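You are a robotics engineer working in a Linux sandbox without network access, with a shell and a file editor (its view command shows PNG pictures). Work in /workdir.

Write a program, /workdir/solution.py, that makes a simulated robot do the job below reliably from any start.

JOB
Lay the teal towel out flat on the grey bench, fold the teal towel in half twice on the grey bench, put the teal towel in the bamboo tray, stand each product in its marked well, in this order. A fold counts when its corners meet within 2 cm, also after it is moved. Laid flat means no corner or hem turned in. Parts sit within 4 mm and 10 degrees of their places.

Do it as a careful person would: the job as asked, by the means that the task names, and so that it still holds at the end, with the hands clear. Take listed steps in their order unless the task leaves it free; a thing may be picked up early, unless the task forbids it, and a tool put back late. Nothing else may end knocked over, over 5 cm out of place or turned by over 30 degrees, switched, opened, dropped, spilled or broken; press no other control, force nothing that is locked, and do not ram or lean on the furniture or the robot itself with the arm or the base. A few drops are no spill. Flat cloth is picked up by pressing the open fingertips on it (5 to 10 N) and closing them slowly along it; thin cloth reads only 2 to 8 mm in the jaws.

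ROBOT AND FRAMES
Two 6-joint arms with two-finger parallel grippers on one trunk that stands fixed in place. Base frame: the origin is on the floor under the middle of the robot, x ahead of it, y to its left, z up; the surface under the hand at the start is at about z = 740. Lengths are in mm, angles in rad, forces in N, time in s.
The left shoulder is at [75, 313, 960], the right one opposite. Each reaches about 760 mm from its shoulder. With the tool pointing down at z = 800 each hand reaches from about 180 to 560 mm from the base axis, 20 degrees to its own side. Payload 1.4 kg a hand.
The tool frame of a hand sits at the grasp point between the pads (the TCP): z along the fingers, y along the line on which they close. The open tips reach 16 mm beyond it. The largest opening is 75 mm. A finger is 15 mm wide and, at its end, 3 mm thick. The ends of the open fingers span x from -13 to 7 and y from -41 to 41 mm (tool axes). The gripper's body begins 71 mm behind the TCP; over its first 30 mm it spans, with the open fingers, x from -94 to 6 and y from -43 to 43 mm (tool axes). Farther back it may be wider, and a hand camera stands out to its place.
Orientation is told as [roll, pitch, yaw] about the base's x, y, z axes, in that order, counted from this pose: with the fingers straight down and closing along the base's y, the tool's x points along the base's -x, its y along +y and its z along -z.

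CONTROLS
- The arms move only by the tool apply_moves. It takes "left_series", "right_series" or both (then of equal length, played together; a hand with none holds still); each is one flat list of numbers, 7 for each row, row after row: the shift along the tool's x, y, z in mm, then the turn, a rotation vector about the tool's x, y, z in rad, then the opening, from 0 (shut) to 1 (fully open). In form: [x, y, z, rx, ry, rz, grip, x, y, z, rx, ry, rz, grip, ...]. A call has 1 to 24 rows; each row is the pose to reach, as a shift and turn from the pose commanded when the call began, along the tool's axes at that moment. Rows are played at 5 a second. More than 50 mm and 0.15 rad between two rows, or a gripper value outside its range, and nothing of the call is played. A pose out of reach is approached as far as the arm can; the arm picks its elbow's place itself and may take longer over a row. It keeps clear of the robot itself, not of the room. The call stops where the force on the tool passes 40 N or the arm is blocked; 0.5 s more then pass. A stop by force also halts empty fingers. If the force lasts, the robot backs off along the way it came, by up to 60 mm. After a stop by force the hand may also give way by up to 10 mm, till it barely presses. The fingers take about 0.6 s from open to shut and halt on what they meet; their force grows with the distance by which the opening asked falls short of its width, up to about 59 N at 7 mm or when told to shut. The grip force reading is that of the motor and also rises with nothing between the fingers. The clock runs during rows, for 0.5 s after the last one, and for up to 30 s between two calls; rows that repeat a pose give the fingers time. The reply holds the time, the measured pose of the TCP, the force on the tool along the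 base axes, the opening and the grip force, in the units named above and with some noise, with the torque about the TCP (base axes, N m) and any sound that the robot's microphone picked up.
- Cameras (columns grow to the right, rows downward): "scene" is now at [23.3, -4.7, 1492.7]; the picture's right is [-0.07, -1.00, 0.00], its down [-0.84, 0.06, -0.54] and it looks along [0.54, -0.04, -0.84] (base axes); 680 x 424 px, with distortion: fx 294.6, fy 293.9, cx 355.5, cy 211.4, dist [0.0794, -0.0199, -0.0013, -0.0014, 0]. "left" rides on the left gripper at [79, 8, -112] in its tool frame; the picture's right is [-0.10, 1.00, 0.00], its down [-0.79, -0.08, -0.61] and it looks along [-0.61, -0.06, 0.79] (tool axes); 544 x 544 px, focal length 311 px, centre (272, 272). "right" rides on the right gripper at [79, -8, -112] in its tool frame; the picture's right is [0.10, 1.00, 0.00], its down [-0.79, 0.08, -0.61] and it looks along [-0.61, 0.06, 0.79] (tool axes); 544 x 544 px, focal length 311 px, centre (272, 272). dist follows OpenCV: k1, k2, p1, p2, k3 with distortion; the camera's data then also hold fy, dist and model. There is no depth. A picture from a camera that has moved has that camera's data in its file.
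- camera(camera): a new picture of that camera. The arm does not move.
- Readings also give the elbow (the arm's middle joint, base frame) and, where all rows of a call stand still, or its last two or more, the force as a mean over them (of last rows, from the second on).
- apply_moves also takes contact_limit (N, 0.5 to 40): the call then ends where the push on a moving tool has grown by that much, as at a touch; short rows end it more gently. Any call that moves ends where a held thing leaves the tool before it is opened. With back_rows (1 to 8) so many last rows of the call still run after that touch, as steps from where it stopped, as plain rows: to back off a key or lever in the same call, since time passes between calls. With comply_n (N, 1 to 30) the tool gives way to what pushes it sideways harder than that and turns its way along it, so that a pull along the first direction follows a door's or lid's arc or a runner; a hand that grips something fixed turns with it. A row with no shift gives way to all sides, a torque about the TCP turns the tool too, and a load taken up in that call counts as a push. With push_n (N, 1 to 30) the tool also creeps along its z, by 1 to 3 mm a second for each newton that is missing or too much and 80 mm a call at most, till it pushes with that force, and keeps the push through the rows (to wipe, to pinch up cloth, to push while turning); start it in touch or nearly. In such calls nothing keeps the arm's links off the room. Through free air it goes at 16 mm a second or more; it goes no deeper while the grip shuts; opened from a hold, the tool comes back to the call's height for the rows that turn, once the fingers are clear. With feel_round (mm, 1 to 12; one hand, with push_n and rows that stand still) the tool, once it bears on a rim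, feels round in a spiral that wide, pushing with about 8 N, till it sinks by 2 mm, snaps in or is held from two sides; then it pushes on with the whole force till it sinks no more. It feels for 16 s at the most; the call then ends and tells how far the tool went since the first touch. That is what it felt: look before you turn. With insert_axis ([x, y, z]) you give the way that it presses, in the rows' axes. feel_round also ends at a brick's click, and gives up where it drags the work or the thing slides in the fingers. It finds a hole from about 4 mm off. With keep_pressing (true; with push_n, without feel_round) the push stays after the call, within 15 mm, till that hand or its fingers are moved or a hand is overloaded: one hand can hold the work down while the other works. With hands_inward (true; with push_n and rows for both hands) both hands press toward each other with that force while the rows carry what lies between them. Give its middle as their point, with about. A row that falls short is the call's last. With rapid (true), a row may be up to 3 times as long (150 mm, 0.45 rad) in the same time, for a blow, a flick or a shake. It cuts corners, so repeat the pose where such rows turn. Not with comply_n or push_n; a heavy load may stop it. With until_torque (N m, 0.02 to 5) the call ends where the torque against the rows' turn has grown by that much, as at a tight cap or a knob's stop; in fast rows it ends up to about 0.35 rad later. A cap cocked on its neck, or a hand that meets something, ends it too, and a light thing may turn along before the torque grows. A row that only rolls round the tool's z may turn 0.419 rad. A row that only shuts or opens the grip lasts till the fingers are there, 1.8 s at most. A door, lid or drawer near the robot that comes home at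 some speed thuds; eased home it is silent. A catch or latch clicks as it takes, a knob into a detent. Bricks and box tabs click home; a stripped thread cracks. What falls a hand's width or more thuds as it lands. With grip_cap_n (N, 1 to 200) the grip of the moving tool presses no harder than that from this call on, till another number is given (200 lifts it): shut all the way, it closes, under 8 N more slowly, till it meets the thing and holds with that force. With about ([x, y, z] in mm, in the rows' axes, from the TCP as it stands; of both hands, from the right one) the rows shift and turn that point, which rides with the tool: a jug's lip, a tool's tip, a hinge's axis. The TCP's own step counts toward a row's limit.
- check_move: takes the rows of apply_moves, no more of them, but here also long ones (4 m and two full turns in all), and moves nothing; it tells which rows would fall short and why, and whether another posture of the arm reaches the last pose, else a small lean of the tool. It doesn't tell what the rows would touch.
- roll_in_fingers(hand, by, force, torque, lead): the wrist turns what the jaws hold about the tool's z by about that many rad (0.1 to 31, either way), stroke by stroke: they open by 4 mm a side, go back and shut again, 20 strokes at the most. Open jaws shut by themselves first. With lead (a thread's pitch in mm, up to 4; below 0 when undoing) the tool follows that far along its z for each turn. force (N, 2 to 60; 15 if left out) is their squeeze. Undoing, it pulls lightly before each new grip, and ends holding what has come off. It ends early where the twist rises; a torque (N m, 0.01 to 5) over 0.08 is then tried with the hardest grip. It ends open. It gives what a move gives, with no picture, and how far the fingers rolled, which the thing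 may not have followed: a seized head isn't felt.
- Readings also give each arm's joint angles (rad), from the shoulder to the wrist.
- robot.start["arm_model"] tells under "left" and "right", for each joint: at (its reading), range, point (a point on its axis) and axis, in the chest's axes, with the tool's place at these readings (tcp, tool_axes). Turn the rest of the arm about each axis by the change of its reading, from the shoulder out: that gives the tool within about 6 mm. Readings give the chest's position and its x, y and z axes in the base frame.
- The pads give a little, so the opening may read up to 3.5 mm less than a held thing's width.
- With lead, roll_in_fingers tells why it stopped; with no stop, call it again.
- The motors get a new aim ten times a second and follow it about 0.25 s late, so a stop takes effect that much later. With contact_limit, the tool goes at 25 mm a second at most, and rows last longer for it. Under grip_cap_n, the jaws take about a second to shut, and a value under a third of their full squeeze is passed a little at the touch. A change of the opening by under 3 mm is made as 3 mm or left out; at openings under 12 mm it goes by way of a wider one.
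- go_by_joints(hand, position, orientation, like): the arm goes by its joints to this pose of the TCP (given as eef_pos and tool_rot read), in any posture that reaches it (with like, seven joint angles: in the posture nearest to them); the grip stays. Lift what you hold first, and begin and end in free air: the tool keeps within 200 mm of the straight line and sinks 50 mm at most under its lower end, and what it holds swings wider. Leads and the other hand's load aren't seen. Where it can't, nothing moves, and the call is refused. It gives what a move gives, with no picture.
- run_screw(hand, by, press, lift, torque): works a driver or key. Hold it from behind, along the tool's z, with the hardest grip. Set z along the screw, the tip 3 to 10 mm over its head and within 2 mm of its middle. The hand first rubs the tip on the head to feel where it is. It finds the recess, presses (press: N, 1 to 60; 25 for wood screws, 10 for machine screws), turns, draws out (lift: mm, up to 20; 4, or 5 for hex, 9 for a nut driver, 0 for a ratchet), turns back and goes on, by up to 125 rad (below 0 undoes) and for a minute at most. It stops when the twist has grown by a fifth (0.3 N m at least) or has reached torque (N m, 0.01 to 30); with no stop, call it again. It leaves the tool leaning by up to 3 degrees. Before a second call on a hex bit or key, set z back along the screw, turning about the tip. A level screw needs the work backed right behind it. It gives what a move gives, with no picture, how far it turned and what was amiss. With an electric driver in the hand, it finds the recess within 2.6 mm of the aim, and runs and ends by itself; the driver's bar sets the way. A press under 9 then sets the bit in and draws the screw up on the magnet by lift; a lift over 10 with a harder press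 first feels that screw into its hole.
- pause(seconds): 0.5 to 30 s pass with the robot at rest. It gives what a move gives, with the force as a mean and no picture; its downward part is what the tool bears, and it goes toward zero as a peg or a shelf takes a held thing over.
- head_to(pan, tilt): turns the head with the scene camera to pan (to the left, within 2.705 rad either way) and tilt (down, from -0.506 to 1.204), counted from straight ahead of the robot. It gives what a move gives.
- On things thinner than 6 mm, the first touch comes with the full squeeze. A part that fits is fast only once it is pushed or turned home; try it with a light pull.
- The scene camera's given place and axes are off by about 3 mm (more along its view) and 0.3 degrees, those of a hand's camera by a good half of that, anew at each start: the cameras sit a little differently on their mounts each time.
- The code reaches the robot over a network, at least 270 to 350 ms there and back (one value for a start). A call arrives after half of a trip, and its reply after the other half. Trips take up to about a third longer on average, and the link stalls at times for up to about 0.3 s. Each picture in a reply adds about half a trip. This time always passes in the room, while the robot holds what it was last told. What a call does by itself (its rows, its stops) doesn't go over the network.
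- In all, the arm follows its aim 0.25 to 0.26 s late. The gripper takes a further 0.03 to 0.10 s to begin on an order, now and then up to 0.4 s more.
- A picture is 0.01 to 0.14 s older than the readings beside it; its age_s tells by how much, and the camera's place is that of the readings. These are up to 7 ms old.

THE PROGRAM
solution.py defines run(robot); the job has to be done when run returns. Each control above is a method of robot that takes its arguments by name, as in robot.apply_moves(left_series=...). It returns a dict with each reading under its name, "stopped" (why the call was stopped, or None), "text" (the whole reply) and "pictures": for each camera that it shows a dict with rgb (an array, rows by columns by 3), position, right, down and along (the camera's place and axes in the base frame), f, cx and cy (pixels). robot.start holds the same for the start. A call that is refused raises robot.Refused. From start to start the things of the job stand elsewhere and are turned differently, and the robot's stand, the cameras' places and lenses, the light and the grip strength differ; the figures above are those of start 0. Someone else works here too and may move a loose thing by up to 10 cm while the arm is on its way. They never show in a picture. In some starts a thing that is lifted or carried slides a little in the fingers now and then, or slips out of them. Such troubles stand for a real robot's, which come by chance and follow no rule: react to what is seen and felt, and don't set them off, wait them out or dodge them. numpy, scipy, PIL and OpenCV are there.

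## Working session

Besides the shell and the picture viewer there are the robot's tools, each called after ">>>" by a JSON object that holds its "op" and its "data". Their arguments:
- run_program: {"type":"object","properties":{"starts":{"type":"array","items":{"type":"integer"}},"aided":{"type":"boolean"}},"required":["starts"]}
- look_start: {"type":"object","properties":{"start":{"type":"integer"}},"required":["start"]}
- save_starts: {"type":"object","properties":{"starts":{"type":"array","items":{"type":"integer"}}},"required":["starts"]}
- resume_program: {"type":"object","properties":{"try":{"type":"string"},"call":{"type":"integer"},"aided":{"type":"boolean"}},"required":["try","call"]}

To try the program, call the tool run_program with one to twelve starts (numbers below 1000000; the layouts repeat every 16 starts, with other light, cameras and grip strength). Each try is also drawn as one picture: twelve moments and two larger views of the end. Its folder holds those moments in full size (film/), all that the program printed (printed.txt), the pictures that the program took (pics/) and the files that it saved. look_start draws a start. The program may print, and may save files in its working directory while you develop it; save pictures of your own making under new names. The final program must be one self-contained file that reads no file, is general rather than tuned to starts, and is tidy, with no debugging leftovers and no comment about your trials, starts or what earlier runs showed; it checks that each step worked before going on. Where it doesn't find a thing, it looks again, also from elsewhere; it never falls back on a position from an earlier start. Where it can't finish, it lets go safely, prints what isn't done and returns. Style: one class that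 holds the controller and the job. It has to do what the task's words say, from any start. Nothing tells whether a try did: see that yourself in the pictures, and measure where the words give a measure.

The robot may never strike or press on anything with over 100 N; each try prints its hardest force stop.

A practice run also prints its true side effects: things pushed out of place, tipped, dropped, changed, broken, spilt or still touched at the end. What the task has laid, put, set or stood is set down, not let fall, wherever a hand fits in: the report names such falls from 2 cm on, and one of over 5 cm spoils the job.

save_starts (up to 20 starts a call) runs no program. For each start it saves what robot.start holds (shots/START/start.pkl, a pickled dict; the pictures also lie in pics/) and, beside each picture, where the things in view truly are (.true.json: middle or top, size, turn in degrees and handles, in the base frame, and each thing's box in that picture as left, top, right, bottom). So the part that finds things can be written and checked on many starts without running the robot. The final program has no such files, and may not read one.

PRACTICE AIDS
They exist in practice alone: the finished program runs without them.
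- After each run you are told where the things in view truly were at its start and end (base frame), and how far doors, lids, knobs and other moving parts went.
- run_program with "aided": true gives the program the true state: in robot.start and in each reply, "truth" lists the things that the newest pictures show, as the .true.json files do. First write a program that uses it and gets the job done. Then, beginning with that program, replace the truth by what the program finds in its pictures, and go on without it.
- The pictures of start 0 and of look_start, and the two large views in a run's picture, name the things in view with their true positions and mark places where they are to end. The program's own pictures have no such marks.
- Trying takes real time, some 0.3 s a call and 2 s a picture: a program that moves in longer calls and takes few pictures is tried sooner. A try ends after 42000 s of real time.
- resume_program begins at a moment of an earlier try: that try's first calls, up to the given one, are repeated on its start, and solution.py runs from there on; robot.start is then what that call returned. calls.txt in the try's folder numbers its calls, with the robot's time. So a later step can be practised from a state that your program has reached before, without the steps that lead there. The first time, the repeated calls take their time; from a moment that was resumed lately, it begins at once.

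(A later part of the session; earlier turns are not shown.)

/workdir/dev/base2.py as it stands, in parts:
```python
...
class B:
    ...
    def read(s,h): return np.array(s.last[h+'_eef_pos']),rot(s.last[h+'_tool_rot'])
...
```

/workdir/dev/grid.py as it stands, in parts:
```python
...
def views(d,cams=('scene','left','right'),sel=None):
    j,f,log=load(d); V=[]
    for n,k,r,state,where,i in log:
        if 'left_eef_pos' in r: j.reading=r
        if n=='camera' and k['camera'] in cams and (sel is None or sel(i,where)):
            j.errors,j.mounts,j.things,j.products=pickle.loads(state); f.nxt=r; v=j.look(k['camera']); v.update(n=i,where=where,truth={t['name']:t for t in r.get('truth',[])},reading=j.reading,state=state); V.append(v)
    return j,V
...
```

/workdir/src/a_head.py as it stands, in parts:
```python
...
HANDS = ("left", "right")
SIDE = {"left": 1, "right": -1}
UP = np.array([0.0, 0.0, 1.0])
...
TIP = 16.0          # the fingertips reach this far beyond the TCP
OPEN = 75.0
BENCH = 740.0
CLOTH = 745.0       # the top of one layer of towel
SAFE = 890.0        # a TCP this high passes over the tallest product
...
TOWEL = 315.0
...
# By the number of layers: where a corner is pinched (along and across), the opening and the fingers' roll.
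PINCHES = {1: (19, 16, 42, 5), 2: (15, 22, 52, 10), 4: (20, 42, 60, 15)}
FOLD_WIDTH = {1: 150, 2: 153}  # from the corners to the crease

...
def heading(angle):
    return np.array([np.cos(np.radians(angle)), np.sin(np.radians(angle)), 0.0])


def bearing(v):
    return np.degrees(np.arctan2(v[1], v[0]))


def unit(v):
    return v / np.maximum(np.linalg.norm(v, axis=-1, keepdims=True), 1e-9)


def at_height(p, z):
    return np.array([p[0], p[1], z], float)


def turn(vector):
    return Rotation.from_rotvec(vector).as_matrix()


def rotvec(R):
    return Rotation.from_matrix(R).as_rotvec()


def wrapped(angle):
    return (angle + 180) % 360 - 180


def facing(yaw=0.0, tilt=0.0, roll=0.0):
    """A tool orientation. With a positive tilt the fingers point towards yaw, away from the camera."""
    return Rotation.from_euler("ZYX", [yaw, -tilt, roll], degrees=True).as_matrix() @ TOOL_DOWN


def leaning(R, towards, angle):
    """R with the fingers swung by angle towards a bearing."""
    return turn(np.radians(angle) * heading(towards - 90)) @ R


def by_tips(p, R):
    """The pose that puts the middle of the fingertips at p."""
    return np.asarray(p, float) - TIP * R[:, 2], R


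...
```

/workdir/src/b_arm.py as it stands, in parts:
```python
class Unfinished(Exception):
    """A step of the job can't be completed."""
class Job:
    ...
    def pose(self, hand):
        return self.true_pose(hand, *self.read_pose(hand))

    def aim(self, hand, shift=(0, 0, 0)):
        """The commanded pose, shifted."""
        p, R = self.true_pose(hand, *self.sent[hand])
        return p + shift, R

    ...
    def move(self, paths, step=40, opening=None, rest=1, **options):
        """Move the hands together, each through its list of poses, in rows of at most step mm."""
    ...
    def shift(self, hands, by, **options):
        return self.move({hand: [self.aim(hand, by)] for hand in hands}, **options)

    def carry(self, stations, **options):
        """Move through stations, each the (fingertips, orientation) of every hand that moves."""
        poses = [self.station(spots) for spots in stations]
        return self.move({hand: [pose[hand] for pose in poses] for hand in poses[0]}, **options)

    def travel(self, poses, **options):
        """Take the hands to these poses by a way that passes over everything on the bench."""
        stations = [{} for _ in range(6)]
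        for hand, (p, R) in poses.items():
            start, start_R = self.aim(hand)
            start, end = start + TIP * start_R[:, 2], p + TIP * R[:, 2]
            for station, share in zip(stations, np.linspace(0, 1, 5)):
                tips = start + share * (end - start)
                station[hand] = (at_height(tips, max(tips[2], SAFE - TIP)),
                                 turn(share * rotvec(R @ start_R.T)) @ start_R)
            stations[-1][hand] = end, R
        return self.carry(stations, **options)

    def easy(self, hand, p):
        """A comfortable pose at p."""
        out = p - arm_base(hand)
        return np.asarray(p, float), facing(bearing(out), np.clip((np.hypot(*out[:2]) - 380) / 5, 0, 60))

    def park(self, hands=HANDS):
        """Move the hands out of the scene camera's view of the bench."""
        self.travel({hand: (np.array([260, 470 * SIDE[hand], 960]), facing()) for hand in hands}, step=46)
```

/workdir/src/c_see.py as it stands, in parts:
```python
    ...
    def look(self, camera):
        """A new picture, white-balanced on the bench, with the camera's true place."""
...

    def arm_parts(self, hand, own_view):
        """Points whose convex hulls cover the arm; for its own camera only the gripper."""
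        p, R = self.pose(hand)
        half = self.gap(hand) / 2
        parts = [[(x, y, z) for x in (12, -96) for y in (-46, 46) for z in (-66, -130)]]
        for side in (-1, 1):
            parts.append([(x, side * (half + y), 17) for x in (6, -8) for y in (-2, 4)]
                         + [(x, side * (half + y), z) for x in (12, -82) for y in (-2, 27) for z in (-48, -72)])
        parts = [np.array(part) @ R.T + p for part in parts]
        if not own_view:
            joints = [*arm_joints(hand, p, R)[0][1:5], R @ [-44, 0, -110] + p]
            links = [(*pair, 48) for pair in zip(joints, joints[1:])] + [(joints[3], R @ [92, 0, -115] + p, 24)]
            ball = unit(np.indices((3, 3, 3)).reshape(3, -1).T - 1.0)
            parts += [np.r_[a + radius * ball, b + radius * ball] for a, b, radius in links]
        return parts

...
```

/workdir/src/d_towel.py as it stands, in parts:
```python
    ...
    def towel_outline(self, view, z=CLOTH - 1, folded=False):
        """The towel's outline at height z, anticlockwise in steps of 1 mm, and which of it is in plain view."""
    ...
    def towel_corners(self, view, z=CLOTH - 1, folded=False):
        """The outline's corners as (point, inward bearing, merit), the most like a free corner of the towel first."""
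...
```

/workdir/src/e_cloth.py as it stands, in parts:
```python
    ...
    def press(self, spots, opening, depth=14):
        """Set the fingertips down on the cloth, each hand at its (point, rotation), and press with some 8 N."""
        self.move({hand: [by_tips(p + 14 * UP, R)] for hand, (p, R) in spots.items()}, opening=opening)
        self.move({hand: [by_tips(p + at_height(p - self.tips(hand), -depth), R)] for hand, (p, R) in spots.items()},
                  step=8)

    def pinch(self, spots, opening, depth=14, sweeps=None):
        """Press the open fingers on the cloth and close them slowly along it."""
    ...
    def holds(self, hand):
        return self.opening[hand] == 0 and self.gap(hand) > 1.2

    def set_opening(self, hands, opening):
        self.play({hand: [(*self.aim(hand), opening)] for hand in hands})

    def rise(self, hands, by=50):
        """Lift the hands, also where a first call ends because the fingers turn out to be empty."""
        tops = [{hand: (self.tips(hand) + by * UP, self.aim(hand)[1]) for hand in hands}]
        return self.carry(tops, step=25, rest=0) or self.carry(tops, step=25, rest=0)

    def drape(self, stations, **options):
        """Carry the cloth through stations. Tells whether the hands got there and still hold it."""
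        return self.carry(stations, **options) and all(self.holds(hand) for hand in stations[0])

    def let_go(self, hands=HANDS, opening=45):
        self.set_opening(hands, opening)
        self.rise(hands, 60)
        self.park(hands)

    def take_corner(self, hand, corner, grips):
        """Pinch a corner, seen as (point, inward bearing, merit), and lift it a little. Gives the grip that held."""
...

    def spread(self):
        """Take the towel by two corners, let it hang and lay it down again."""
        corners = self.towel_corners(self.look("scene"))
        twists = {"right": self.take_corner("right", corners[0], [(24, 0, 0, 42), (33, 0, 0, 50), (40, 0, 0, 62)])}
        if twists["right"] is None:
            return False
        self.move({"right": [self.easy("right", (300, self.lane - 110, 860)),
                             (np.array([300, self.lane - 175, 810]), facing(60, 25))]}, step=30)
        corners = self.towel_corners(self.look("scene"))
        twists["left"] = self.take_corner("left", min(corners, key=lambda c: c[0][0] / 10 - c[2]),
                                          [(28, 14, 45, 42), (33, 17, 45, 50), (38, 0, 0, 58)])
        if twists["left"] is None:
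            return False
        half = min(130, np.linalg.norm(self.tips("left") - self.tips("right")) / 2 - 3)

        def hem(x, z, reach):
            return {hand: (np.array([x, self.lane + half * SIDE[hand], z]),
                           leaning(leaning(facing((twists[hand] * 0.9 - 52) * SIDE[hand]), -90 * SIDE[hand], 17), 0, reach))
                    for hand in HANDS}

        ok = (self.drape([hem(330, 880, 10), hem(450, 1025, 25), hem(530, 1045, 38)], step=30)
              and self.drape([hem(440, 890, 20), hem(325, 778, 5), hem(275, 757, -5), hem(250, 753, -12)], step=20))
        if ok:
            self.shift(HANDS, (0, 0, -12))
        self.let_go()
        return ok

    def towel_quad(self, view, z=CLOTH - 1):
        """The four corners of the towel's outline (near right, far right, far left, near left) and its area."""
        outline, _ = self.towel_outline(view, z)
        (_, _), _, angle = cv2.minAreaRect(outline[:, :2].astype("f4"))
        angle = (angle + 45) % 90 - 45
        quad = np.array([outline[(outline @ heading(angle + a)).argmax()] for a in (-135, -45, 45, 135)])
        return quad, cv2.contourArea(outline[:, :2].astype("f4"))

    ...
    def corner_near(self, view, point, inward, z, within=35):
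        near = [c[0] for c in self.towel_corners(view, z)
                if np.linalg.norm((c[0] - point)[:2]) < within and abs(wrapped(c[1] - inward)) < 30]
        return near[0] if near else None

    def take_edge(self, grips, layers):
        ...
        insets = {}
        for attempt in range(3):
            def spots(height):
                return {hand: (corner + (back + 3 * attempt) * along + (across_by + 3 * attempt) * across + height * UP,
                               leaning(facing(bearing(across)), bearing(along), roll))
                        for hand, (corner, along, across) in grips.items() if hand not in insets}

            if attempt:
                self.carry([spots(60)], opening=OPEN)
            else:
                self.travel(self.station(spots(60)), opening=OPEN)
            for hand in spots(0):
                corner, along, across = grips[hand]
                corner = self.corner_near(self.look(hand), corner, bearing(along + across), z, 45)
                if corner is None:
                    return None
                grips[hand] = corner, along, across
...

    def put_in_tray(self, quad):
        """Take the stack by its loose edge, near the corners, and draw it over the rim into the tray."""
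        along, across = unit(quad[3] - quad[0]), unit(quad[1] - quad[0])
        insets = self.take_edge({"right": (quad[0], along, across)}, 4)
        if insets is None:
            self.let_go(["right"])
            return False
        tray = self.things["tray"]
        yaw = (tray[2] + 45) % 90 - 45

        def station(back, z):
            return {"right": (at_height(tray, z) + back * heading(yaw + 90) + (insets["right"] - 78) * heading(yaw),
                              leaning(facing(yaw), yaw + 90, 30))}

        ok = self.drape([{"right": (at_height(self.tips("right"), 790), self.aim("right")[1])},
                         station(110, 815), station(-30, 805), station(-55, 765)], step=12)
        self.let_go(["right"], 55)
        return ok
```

View /workdir/tmp/a.png

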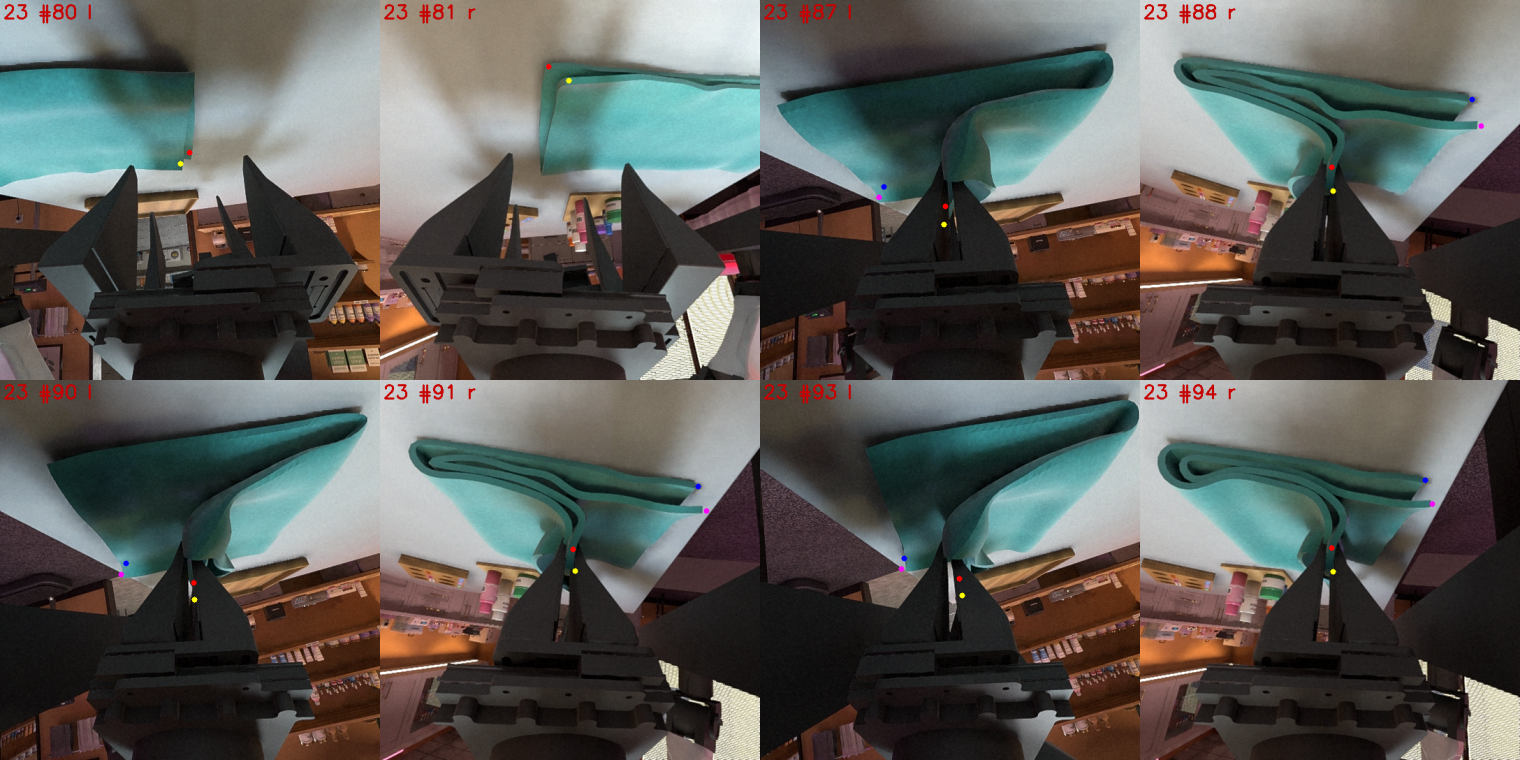

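```bash
cd /workdir && cat >> src/d_towel.py <<'E'
    def towel_side(self, view, corner, along, across, layers):
        """From the side of a fold in the making: where the corner now is, and how far behind it the crease lies."""
        outline, _ = self.towel_outline(view, BENCH + 2, True)
        if outline is None:
            return None, None
        axes = np.array([-along, across, UP])
        points, eye = (outline - at_height(corner, BENCH)) @ axes.T, axes @ (view["eye"] - at_height(corner, BENCH))
        ends = []
        for way, middle, height in ((-1, 35, 4.5 * layers), (1, 115, 6 + 8 * layers)):
            side = points[abs(points[:, 0] - middle) < 15, 1]
            if not len(side):
                return None, None
            sight = np.array([0, side.min() - eye[1], height - eye[2]])
            profile = eye + (points - eye) * ((sight @ sight) / ((points - eye) @ sight))[:, None]
            reach = way * profile[np.hypot(profile[:, 1] - side.min(), profile[:, 2] - height) < 14, 0]
            if not len(reach):
                return None, None
            ends.append((way * reach.max(), side.min()))
        return corner - ends[0][0] * along + ends[0][1] * across, ends[1][0] - ends[0][0]

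E
sed -i 's/self.towel_corners(view, z)$/self.towel_corners(view, z, True)/' src/e_cloth.py; grep -n "towel_corners(view, z" src/e_cloth.py
cat > tmp/l.py <<'E'
exec(open('/workdir/dev/grid.py').read().split("if __name__")[0])
for d,N,L in (('038_start22',range(59,71),1),('039_start23',range(52,67),1),('039_start23',range(86,95),2)):
  j,V=views('/workdir/runs/'+d,HANDS,lambda i,w:i in N)
  for v in V:
    h=v['camera']; al=-heading(0 if L==1 else -10); ac=SIDE[h]*np.cross(UP,al); C=np.array(v['truth']['teal towel']['own_corners'])
    c=C[0 if h=='right' else 3] if L==1 else C[3]-(0 if h=='right' else 150)*ac
    k,w=j.towel_side(v,c,al,ac,L); print(d,v['n'],h,(k-c).round(),round(w),round((v['tool'][0]+16*v['tool'][1][:,2]-k)@-al))
E
python3 tmp/l.py | paste - -
```

```text
134:        near = [c[0] for c in self.towel_corners(view, z, True)
038_start22 60 left [-5. -2.  0.] 157 64	038_start22 61 right [-7.  6.  0.] 166 70
038_start22 63 left [-4.  0.  0.] 150 46	038_start22 64 right [-8.  7.  0.] 151 39
038_start22 66 left [-4.  3.  0.] 152 41	038_start22 67 right [-9.  8.  0.] 135 19
038_start22 69 left [-4.  4.  0.] 139 21	038_start22 70 right [-9.  7.  0.] 133 20
039_start23 53 left [4. 5. 0.] 157 66	039_start23 54 right [1. 0. 0.] 173 83
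039_start23 56 left [5. 8. 0.] 155 56	039_start23 57 right [2. 0. 0.] 150 53
039_start23 59 left [6. 9. 0.] 155 51	039_start23 60 right [ 3. -1.  0.] 150 41
039_start23 62 left [ 6. 10.  0.] 154 49	039_start23 63 right [3. 0. 0.] 150 41
039_start23 65 left [ 7. 10.  0.] 154 49	039_start23 66 right [2. 0. 0.] 150 38
039_start23 87 left [-9.  9.  0.] 183 86	039_start23 88 right [-6.  2.  0.] 175 78
039_start23 90 left [6. 8. 0.] 171 61	039_start23 91 right [-4. -2.  0.] 176 78
039_start23 93 left [11. 10.  0.] 154 30	039_start23 94 right [-5. -2.  0.] 163 60
```

```bash
cd /workdir && python3 - <<'E'
f='src/d_towel.py'; s=open(f).read()
s=s[:s.index("    def towel_side(")]+'''    def towel_quad(self, view, layers=1):
        """The outline's four outermost points (near right, far right, far left, near left), the lengths of the
        sides that start at them, and the outline's share of the open towel's area."""
        outline, _ = self.towel_outline(view, BENCH + 4 * min(layers, 3))
        if outline is None:
            raise Unfinished("the towel isn't to be seen")
        angle = (cv2.minAreaRect(outline[:, :2].astype("f4"))[2] + 45) % 90 - 45
        quad = np.array([outline[(outline @ heading(angle + a)).argmax()] for a in (-135, -45, 45, 135)])
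        sides = np.linalg.norm(quad - np.roll(quad, -1, 0), axis=1)
        return quad, sides, cv2.contourArea(outline[:, :2].astype("f4")) / TOWEL ** 2

    def towel_end(self, view, near, outward, across, height):
        """Where the towel's side, seen from beside it, ends in the outward direction; None if not near the point.
        The end is measured in a plane that faces the camera, so that its height matters little."""
        outline, _ = self.towel_outline(view, BENCH + 2, True)
        if outline is None:
            return None
        axes, origin = np.array([outward, across, UP]), at_height(near, BENCH)
        points, eye = (outline - origin) @ axes.T, axes @ (view["eye"] - origin)
        end = 0
        for window in (70, 32):
            side = points[abs(points[:, 0] - end + window) < window / 2, 1].min(initial=99)
            sight = np.array([0, side - eye[1], height - eye[2]])
            profile = eye + (points - eye) * ((sight @ sight) / ((points - eye) @ sight))[:, None]
            end = profile[np.hypot(profile[:, 1] - side, profile[:, 2] - height) < 16, 0].max(initial=-999)
        return near + end * outward + side * across if np.hypot(end, side) < 60 else None

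'''
open(f,'w').write(s)

f='src/a_head.py'; s=open(f).read()
s=s.replace("FOLD_WIDTH = {1: 150, 2: 153}","FOLD_WIDTH = {1: 151, 2: 154}").replace("2: (15, 22, 52, 10)","2: (15, 17, 52, 10)")
open(f,'w').write(s)

f='src/b_arm.py'; s=open(f).read()
a=s.index("    def travel("); b=s.index("    def easy(")
s=s[:a]+'''    def travel(self, poses, **options):
        """Take the hands to these poses by a way that passes over everything on the bench. Where the arms are
        stopped, they back away from the robot and from each other and try again."""
        for _ in range(3):
            stations = [{} for _ in range(6)]
            for hand, (p, R) in poses.items():
                start, start_R = self.aim(hand)
                start, end = start + TIP * start_R[:, 2], p + TIP * R[:, 2]
                for station, share in zip(stations, np.linspace(0, 1, 5)):
                    tips = start + share * (end - start)
                    station[hand] = (at_height(tips, max(tips[2], SAFE - TIP)),
                                     turn(share * rotvec(R @ start_R.T)) @ start_R)
                stations[-1][hand] = end, R
            if self.carry(stations, **options) or all(np.linalg.norm(self.pose(hand)[0] - p) < 20
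                                                      for hand, (p, _) in poses.items()):
                return True
            for hand in poses:
                ahead = np.clip(340 - self.pose(hand)[0][0], -30, 45)
                self.shift([hand], (ahead, 15 * SIDE[hand], 25), step=15)
        return False

'''+s[b:]
s=s.replace('''        self.travel({hand: (np.array([260, 470 * SIDE[hand], 960]), facing()) for hand in hands}, step=46)''','''        places = {hand: np.array([260, 470 * SIDE[hand], 960]) for hand in hands}
        poses = {hand: (p, facing()) for hand, p in places.items() if np.linalg.norm(self.pose(hand)[0] - p) > 20}
        if poses:
            self.travel(poses, step=46)''')
open(f,'w').write(s)

f='src/c_see.py'; s=open(f).read()
s=s.replace('''    def arm_parts(''','''    def overlook(self):
        """A picture of the whole bench with the hands out of the way."""
        self.park()
        return self.look("scene")

    def arm_parts(''')
open(f,'w').write(s)

f='src/e_cloth.py'; s=open(f).read()
s=s[:s.index("    def spread(self)")]+'''    def spread(self, corners, shake):
        """Take the towel by two corners, let it hang and lay it down again; with shake it first hangs by one."""
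        first = max(corners, key=lambda c: c[2] - abs(wrapped(c[1] - 10)) / 12)
        flip = 180 * (abs(wrapped(first[1] - 35)) > 100)
        twists = {"right": self.take_corner("right", first, [(24, 0, flip, 42), (33, 0, flip, 50), (40, 0, flip, 62)])}
        if twists["right"] is None:
            return self.let_go(["right"])
        way = [(300, -110, 845, 38, 0), (305, -169, 795, 60, 25)]
        if shake:
            spot = self.tips("right")
            way[:1] = [(spot[0], spot[1] - self.lane, 900, 30, 10), (470, 30, 1100, 45, 45), (420, -20, 960, 50, 25)]
        held = self.drape([{"right": (np.array([x, self.lane + y, z]), facing(yaw, tilt))}
                           for x, y, z, yaw, tilt in way], step=30)

        def adjacent(corner):
            """How much a corner looks like the other end of a hem that leads to the right hand."""
            hem = self.tips("right") - corner[0]
            twist = wrapped(corner[1] - bearing(hem))
            return (corner[2] - 0.4 * min(abs(twist - 45), abs(twist + 45) + 15)
                    - max(0, abs(np.linalg.norm(hem) - 265) - 45) / 3)

        second = max(self.towel_corners(self.look("scene")), key=adjacent, default=None) if held else None
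        if second:
            flip = 180 * (abs(wrapped(second[1] + 35)) > 100)
            grips = [(28, 14, 45, 42), (28, 14, 45, 46), (33, 0, 0, 54)] if not flip else [(26, 0, 180, 44)] * 2
            twists["left"] = self.take_corner("left", second, grips)
        if twists.get("left") is None:
            self.carry([{"right": (at_height(self.tips("right"), CLOTH + 10), self.aim("right")[1])}], step=20)
            return self.let_go()
        half = np.clip(np.linalg.norm(self.tips("left") - self.tips("right")) / 2 - 3, 105, 130)

        def hem(x, z, reach):
            return {hand: (np.array([x, self.lane + half * SIDE[hand], z]),
                           leaning(leaning(facing((twists[hand] % 180 * 0.9 - 52) * SIDE[hand]), -90 * SIDE[hand], 17),
                                   0, reach)) for hand in HANDS}

        self.carry([hem(330, 880, 10), hem(450, 1025, 25), hem(530, 1045, 38)], step=30)
        self.lay_down([hem(440, 890, 20), hem(325, 778, 5), hem(275, 757, -5), hem(250, 753, -12), hem(250, 741, -12)])

    def lay_down(self, stations):
        """Lay the hanging towel down along stations, also if one hand has lost it, and let go."""
        if not self.carry(stations, step=20):
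            self.carry(stations[1:], step=20)
        self.let_go()

    def redrape(self, quad):
        """Lift the towel by its far corners till it hangs, and lay it down away from the robot."""
        across = unit(quad[2] - quad[1])
        along = np.cross(UP, across)
        insets = self.take_edge({"right": (quad[1], along, across), "left": (quad[2], along, -across)}, 1)
        if insets is None:
            return self.let_go()
        half = (TOWEL - sum(insets.values())) / 2 - 6

        def hem(x, z):
            return {hand: (np.array([x, self.lane + half * SIDE[hand], z]), facing(-90 * SIDE[hand])) for hand in HANDS}

        self.carry([hem(470, 830), hem(370, 1030), hem(275, 1050)], step=30)
        self.lay_down([hem(330, 920), hem(440, 800), hem(495, 762), hem(505, 750)])

    def smooth(self, quad):
        """Draw the two near corners towards the robot and apart, with the shut fingers pressing on them."""
        spots, ends = {}, {}
        for hand, corner in (("right", quad[0]), ("left", quad[3])):
            R = leaning(leaning(facing(-60 * SIDE[hand]), -90 * SIDE[hand], 10), 0, -8)
            spots[hand] = corner + 28 * unit(quad.mean(0) - corner), R
            ends[hand] = by_tips((225, self.lane + 141 * SIDE[hand], CLOTH - 13), R)
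        if self.travel({hand: by_tips(p + 50 * UP, R) for hand, (p, R) in spots.items()}, opening=0):
            self.press(spots, 0, 12)
            self.move({hand: [pose] for hand, pose in ends.items()}, step=10)
            self.rise(HANDS, 60)

    def lay_flat(self):
        """Get the towel to lie flat in the lane, with four free corners. Gives those."""
        smoothed = spreads = 0
        for _ in range(20):
            view = self.overlook()
            quad, sides, area = self.towel_quad(view)
            corners = self.towel_corners(view)
            free = [any(np.linalg.norm(point - q) < 15 and abs(wrapped(inward - bearing(quad.mean(0) - q))) < 25
                        and merit > 0 for point, inward, merit in corners) for q in quad]
            self.robot.p('FLAT', round(area, 3), sides.round(), free, quad[[0, 3], :2].round().tolist())
            in_lane = (abs(quad[[0, 3], :2] - [(220, self.lane - 157), (220, self.lane + 157)]) < 35).all()
            if area > 0.955 and all(free) and sides.min() > 290 and in_lane:
                return quad
            if area > 0.85 and smoothed < 1 + all(free):
                smoothed += 1
                self.smooth(quad)
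                continue
            smoothed = 0
            if area > 0.6 and free[1] and free[2] and 250 < sides[1] < 335 and not (free[0] and free[3]):
                self.redrape(quad)
            elif corners:
                self.spread(corners, spreads > 0 and area < 0.7)
                spreads += 1
        raise Unfinished("the towel won't lie flat")

    def take_edge(self, grips, layers):
        """Pinch and raise corners that lie in so many layers; a grip is (corner, along, across), two directions
        into the cloth, and the fingers close along the first. Gives how far across each hand holds, or None."""
        back, across_by, opening, roll = PINCHES[layers]
        insets = {}
        for attempt in range(3):
            def spots(height):
                return {hand: (at_height(corner + (back + 2 * attempt) * along + across_by * across,
                                         BENCH + 4.5 * layers + height),
                               leaning(facing(bearing(across)), bearing(along), roll))
                        for hand, (corner, along, across) in grips.items() if hand not in insets}

            if attempt:
                self.carry([spots(60)], opening=OPEN)
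            elif not self.travel(self.station(spots(60)), opening=OPEN):
                return None
            for hand in spots(0):
                corner, along, across = grips[hand]
                corner = self.towel_end(self.look(hand), corner, -along, across, 4.5 * layers)
                if corner is None:
                    return None
                grips[hand] = corner, along, across
            poses = self.together(spots(0), list(grips))
            self.pinch({hand: (p + TIP * R[:, 2], R) for hand, (p, R) in poses.items()}, opening + 6 * attempt,
                       14 + 4 * (layers == 4), {hand: grips[hand][1] for hand in poses})
            taken = {hand: (self.tips(hand) - grips[hand][0]) @ grips[hand][2] for hand in poses}
            self.rise(list(poses), 28)
            insets.update({hand: inset for hand, inset in taken.items() if self.holds(hand)})
            if len(insets) == len(grips):
                return insets
        return None

    def fold(self, quad, layers, aside):
        """Fold the far edge onto the near one. The hands go on till the crease lies at its due distance from the
        near corners, then open and brush the hem flat. Tells whether that went as it should."""
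        z = BENCH + 4.5 * layers
        along = unit(quad[0] + quad[3] - quad[1] - quad[2])
        across = {hand: SIDE[hand] * np.cross(UP, along) for hand in HANDS}
        insets = self.take_edge({"right": (quad[1], along, across["right"]), "left": (quad[2], along, across["left"])},
                                layers)
        if insets is None:
            self.let_go()
            return False
        drawn = np.clip(268 - quad[[0, 3], 0].min(), 0, 70)  # lifting the far edge draws the towel off the robot
        ends = {"right": quad[0] - drawn * along, "left": quad[3] - drawn * along}
        short = dict.fromkeys(HANDS, 85)

        def station(before, height, trail=10):
            return {hand: (at_height(ends[hand] - (short[hand] + before) * along + insets[hand] * across[hand] + aside,
                                     z + height), leaning(facing(bearing(across[hand])), bearing(-along), trail))
                    for hand in HANDS}

        low = 20 + 6 * layers
        held = self.drape([station(195 - drawn, 25 + drawn, 0), station(85, 80, 0), station(35, 55), station(0, low)],
                          step=14)
        for _ in range(6):
            advance = {}
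            for hand in HANDS if held else ():
                view = self.look(hand)
                corner = self.towel_end(view, ends[hand], along, across[hand], 4.5 * layers)
                crease = self.towel_end(view, ends[hand] - 165 * along, -along, across[hand], 6 + 8 * layers)
                if corner is None or crease is None:
                    held = False
                    break
                advance[hand] = np.clip(1.7 * ((corner - crease) @ along - FOLD_WIDTH[layers]), 0, 30)
                self.robot.p('W', hand, corner, ((corner - crease) @ along).round(1), (self.tips(hand) - corner).round(), insets[hand].round())
                short[hand] += (corner - ends[hand]) @ along - advance[hand]
                ends[hand] = corner
            if not held or max(advance.values()) < 4 or min(short.values()) < 0:
                break
            held = self.drape([station(0, low)], step=8)
        brush = 8 + 6 * layers
        self.carry([station(-5, brush + 3, 15)], step=8)
        self.set_opening(HANDS, 36)
        self.carry([station(-20, brush, 5), station(-48, brush, 0), station(-48, 70, 0)], step=10)
        return held

    def slide(self, hand, start, end):
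        """Press the open fingers on the folded towel and slide it over the bench; start and end are (point, yaw)."""
        self.travel(self.station({hand: (start[0] + 45 * UP, facing(start[1]))}), opening=OPEN)
        self.press({hand: (start[0], facing(start[1]))}, OPEN, 9)
        z = self.aim(hand)[0][2] - TIP
        self.carry([{hand: (at_height(start[0] + share * (end[0] - start[0]), z),
                            facing(start[1] + share * (end[1] - start[1])))} for share in (0.25, 0.5, 0.75, 1)], step=12)
        self.rise([hand], 60)

'''+s[s.index("    def put_in_tray"):]
s=s.replace("poses = self.together(spots(0), list(grips))","poses = self.station({**{hand: (self.tips(hand), self.aim(hand)[1]) for hand in insets}, **spots(0)})\n            poses = {hand: poses[hand] for hand in spots(0)}")
s=s.replace("self.carry([spots(60)], opening=OPEN)","self.shift(spots(0), 30 * UP, opening=OPEN)")
open(f,'w').write(s)
E
cat > tmp/l.py <<'E'
exec(open('/workdir/dev/grid.py').read().split("if __name__")[0])
for d in sorted(glob.glob('/workdir/runs/022*')+glob.glob('/workdir/runs/037*')+glob.glob('/workdir/runs/039_start23')):
    j,V=views(d,('scene',)); out=[]
    for v in V[3:6]:
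        t=v['truth'].get('teal towel'); C=j.towel_corners(v)
        if 'spread' in v['where']:
            j.reading=v['reading']; T=j.tips('right')
            def adjacent(corner):
                hem = T - corner[0]; twist = wrapped(corner[1] - bearing(hem))
                return (corner[2] - 0.4 * min(abs(twist - 45), abs(twist + 45) + 15) - max(0, abs(np.linalg.norm(hem) - 265) - 45) / 3)
            C=sorted(C,key=adjacent)[::-1]; out.append(([round(adjacent(c)) for c in C[:2]],int(np.linalg.norm(C[0][0]-t['own_corners'][3])))); continue
        quad,sides,area=j.towel_quad(v)
        out.append((round(area,2),[max([round(m) for p,i,m in C if np.linalg.norm(p-q)<15 and abs(wrapped(i-bearing(quad.mean(0)-q)))<25]+[-99]) for q in quad]))
    print(d[14:],out)
j,V=views('/workdir/runs/039_start23',HANDS,lambda i,w:'take_edge' in w)
for v in V:
    h=v['camera']; C=np.array(v['truth']['teal towel']['own_corners']); al=-heading(0 if v['n']<60 else -10); ac=SIDE[h]*np.cross(UP,al)
    c=C[1 if h=='right' else 2] if v['n']<60 else C[0]-(0 if h=='right' else 150)*ac
    if v['n']<90: print(v['n'],h,j.towel_end(v,c,-al,ac,4.5 if v['n']<60 else 9)-c)
E
python3 tmp/l.py
```

```text
022_start0 [([17, -3], 2), (0.91, [14, 31, 19, 32]), (0.98, [20, 32, 23, 25])]
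022_start13 [([17, 6], 3), (0.92, [14, 24, 19, 20]), (0.99, [18, 16, 21, 21])]
022_start3 [([16, -1], 2), (0.97, [18, 32, 6, 31]), (1.0, [30, 32, 14, 20])]
022_start5 [([20, 1], 2), (0.78, [11, 30, -4, 13]), (0.9, [18, 27, 10, 21])]
022_start7 [([20, 1], 3), (0.92, [10, 32, 12, 21]), (0.98, [21, 15, 32, 30])]
022_start9 [([30, 3], 1), (0.95, [14, 19, 12, 32]), (0.98, [30, 21, 29, 30])]
037_start16 [([20, 0], 4), (0.94, [1, 32, 28, 31]), (0.97, [2, 32, 22, 26])]
037_start17 [([21, 7], 1), (0.95, [14, 29, 28, 19]), (0.99, [20, 30, 24, 32])]
037_start18 [([17, 9], 6), (0.94, [8, 28, 22, 31]), (0.98, [28, 31, 21, 30])]
037_start20 [([27, 2], 2), (0.9, [-18, 31, 24, 32]), (0.98, [7, 23, 26, 26])]
037_start22 [([23, 6], 5), (0.92, [14, 31, 20, 16]), (0.98, [25, 31, 25, 32])]
037_start29 [([16, 3], 3), (0.8, [-40, 20, 6, 15]), (0.92, [31, 31, 17, 10])]
039_start23 [([20, 1], 2), (0.93, [-14, 26, 20, 28]), (0.98, [16, 28, 19, 32])]
46 left [ 2.77 -2.    0.  ]
47 right [ 3.94 -1.    0.  ]
80 left [ -2.09 -13.22   0.  ]
81 right [4.36 0.09 0.  ]
```

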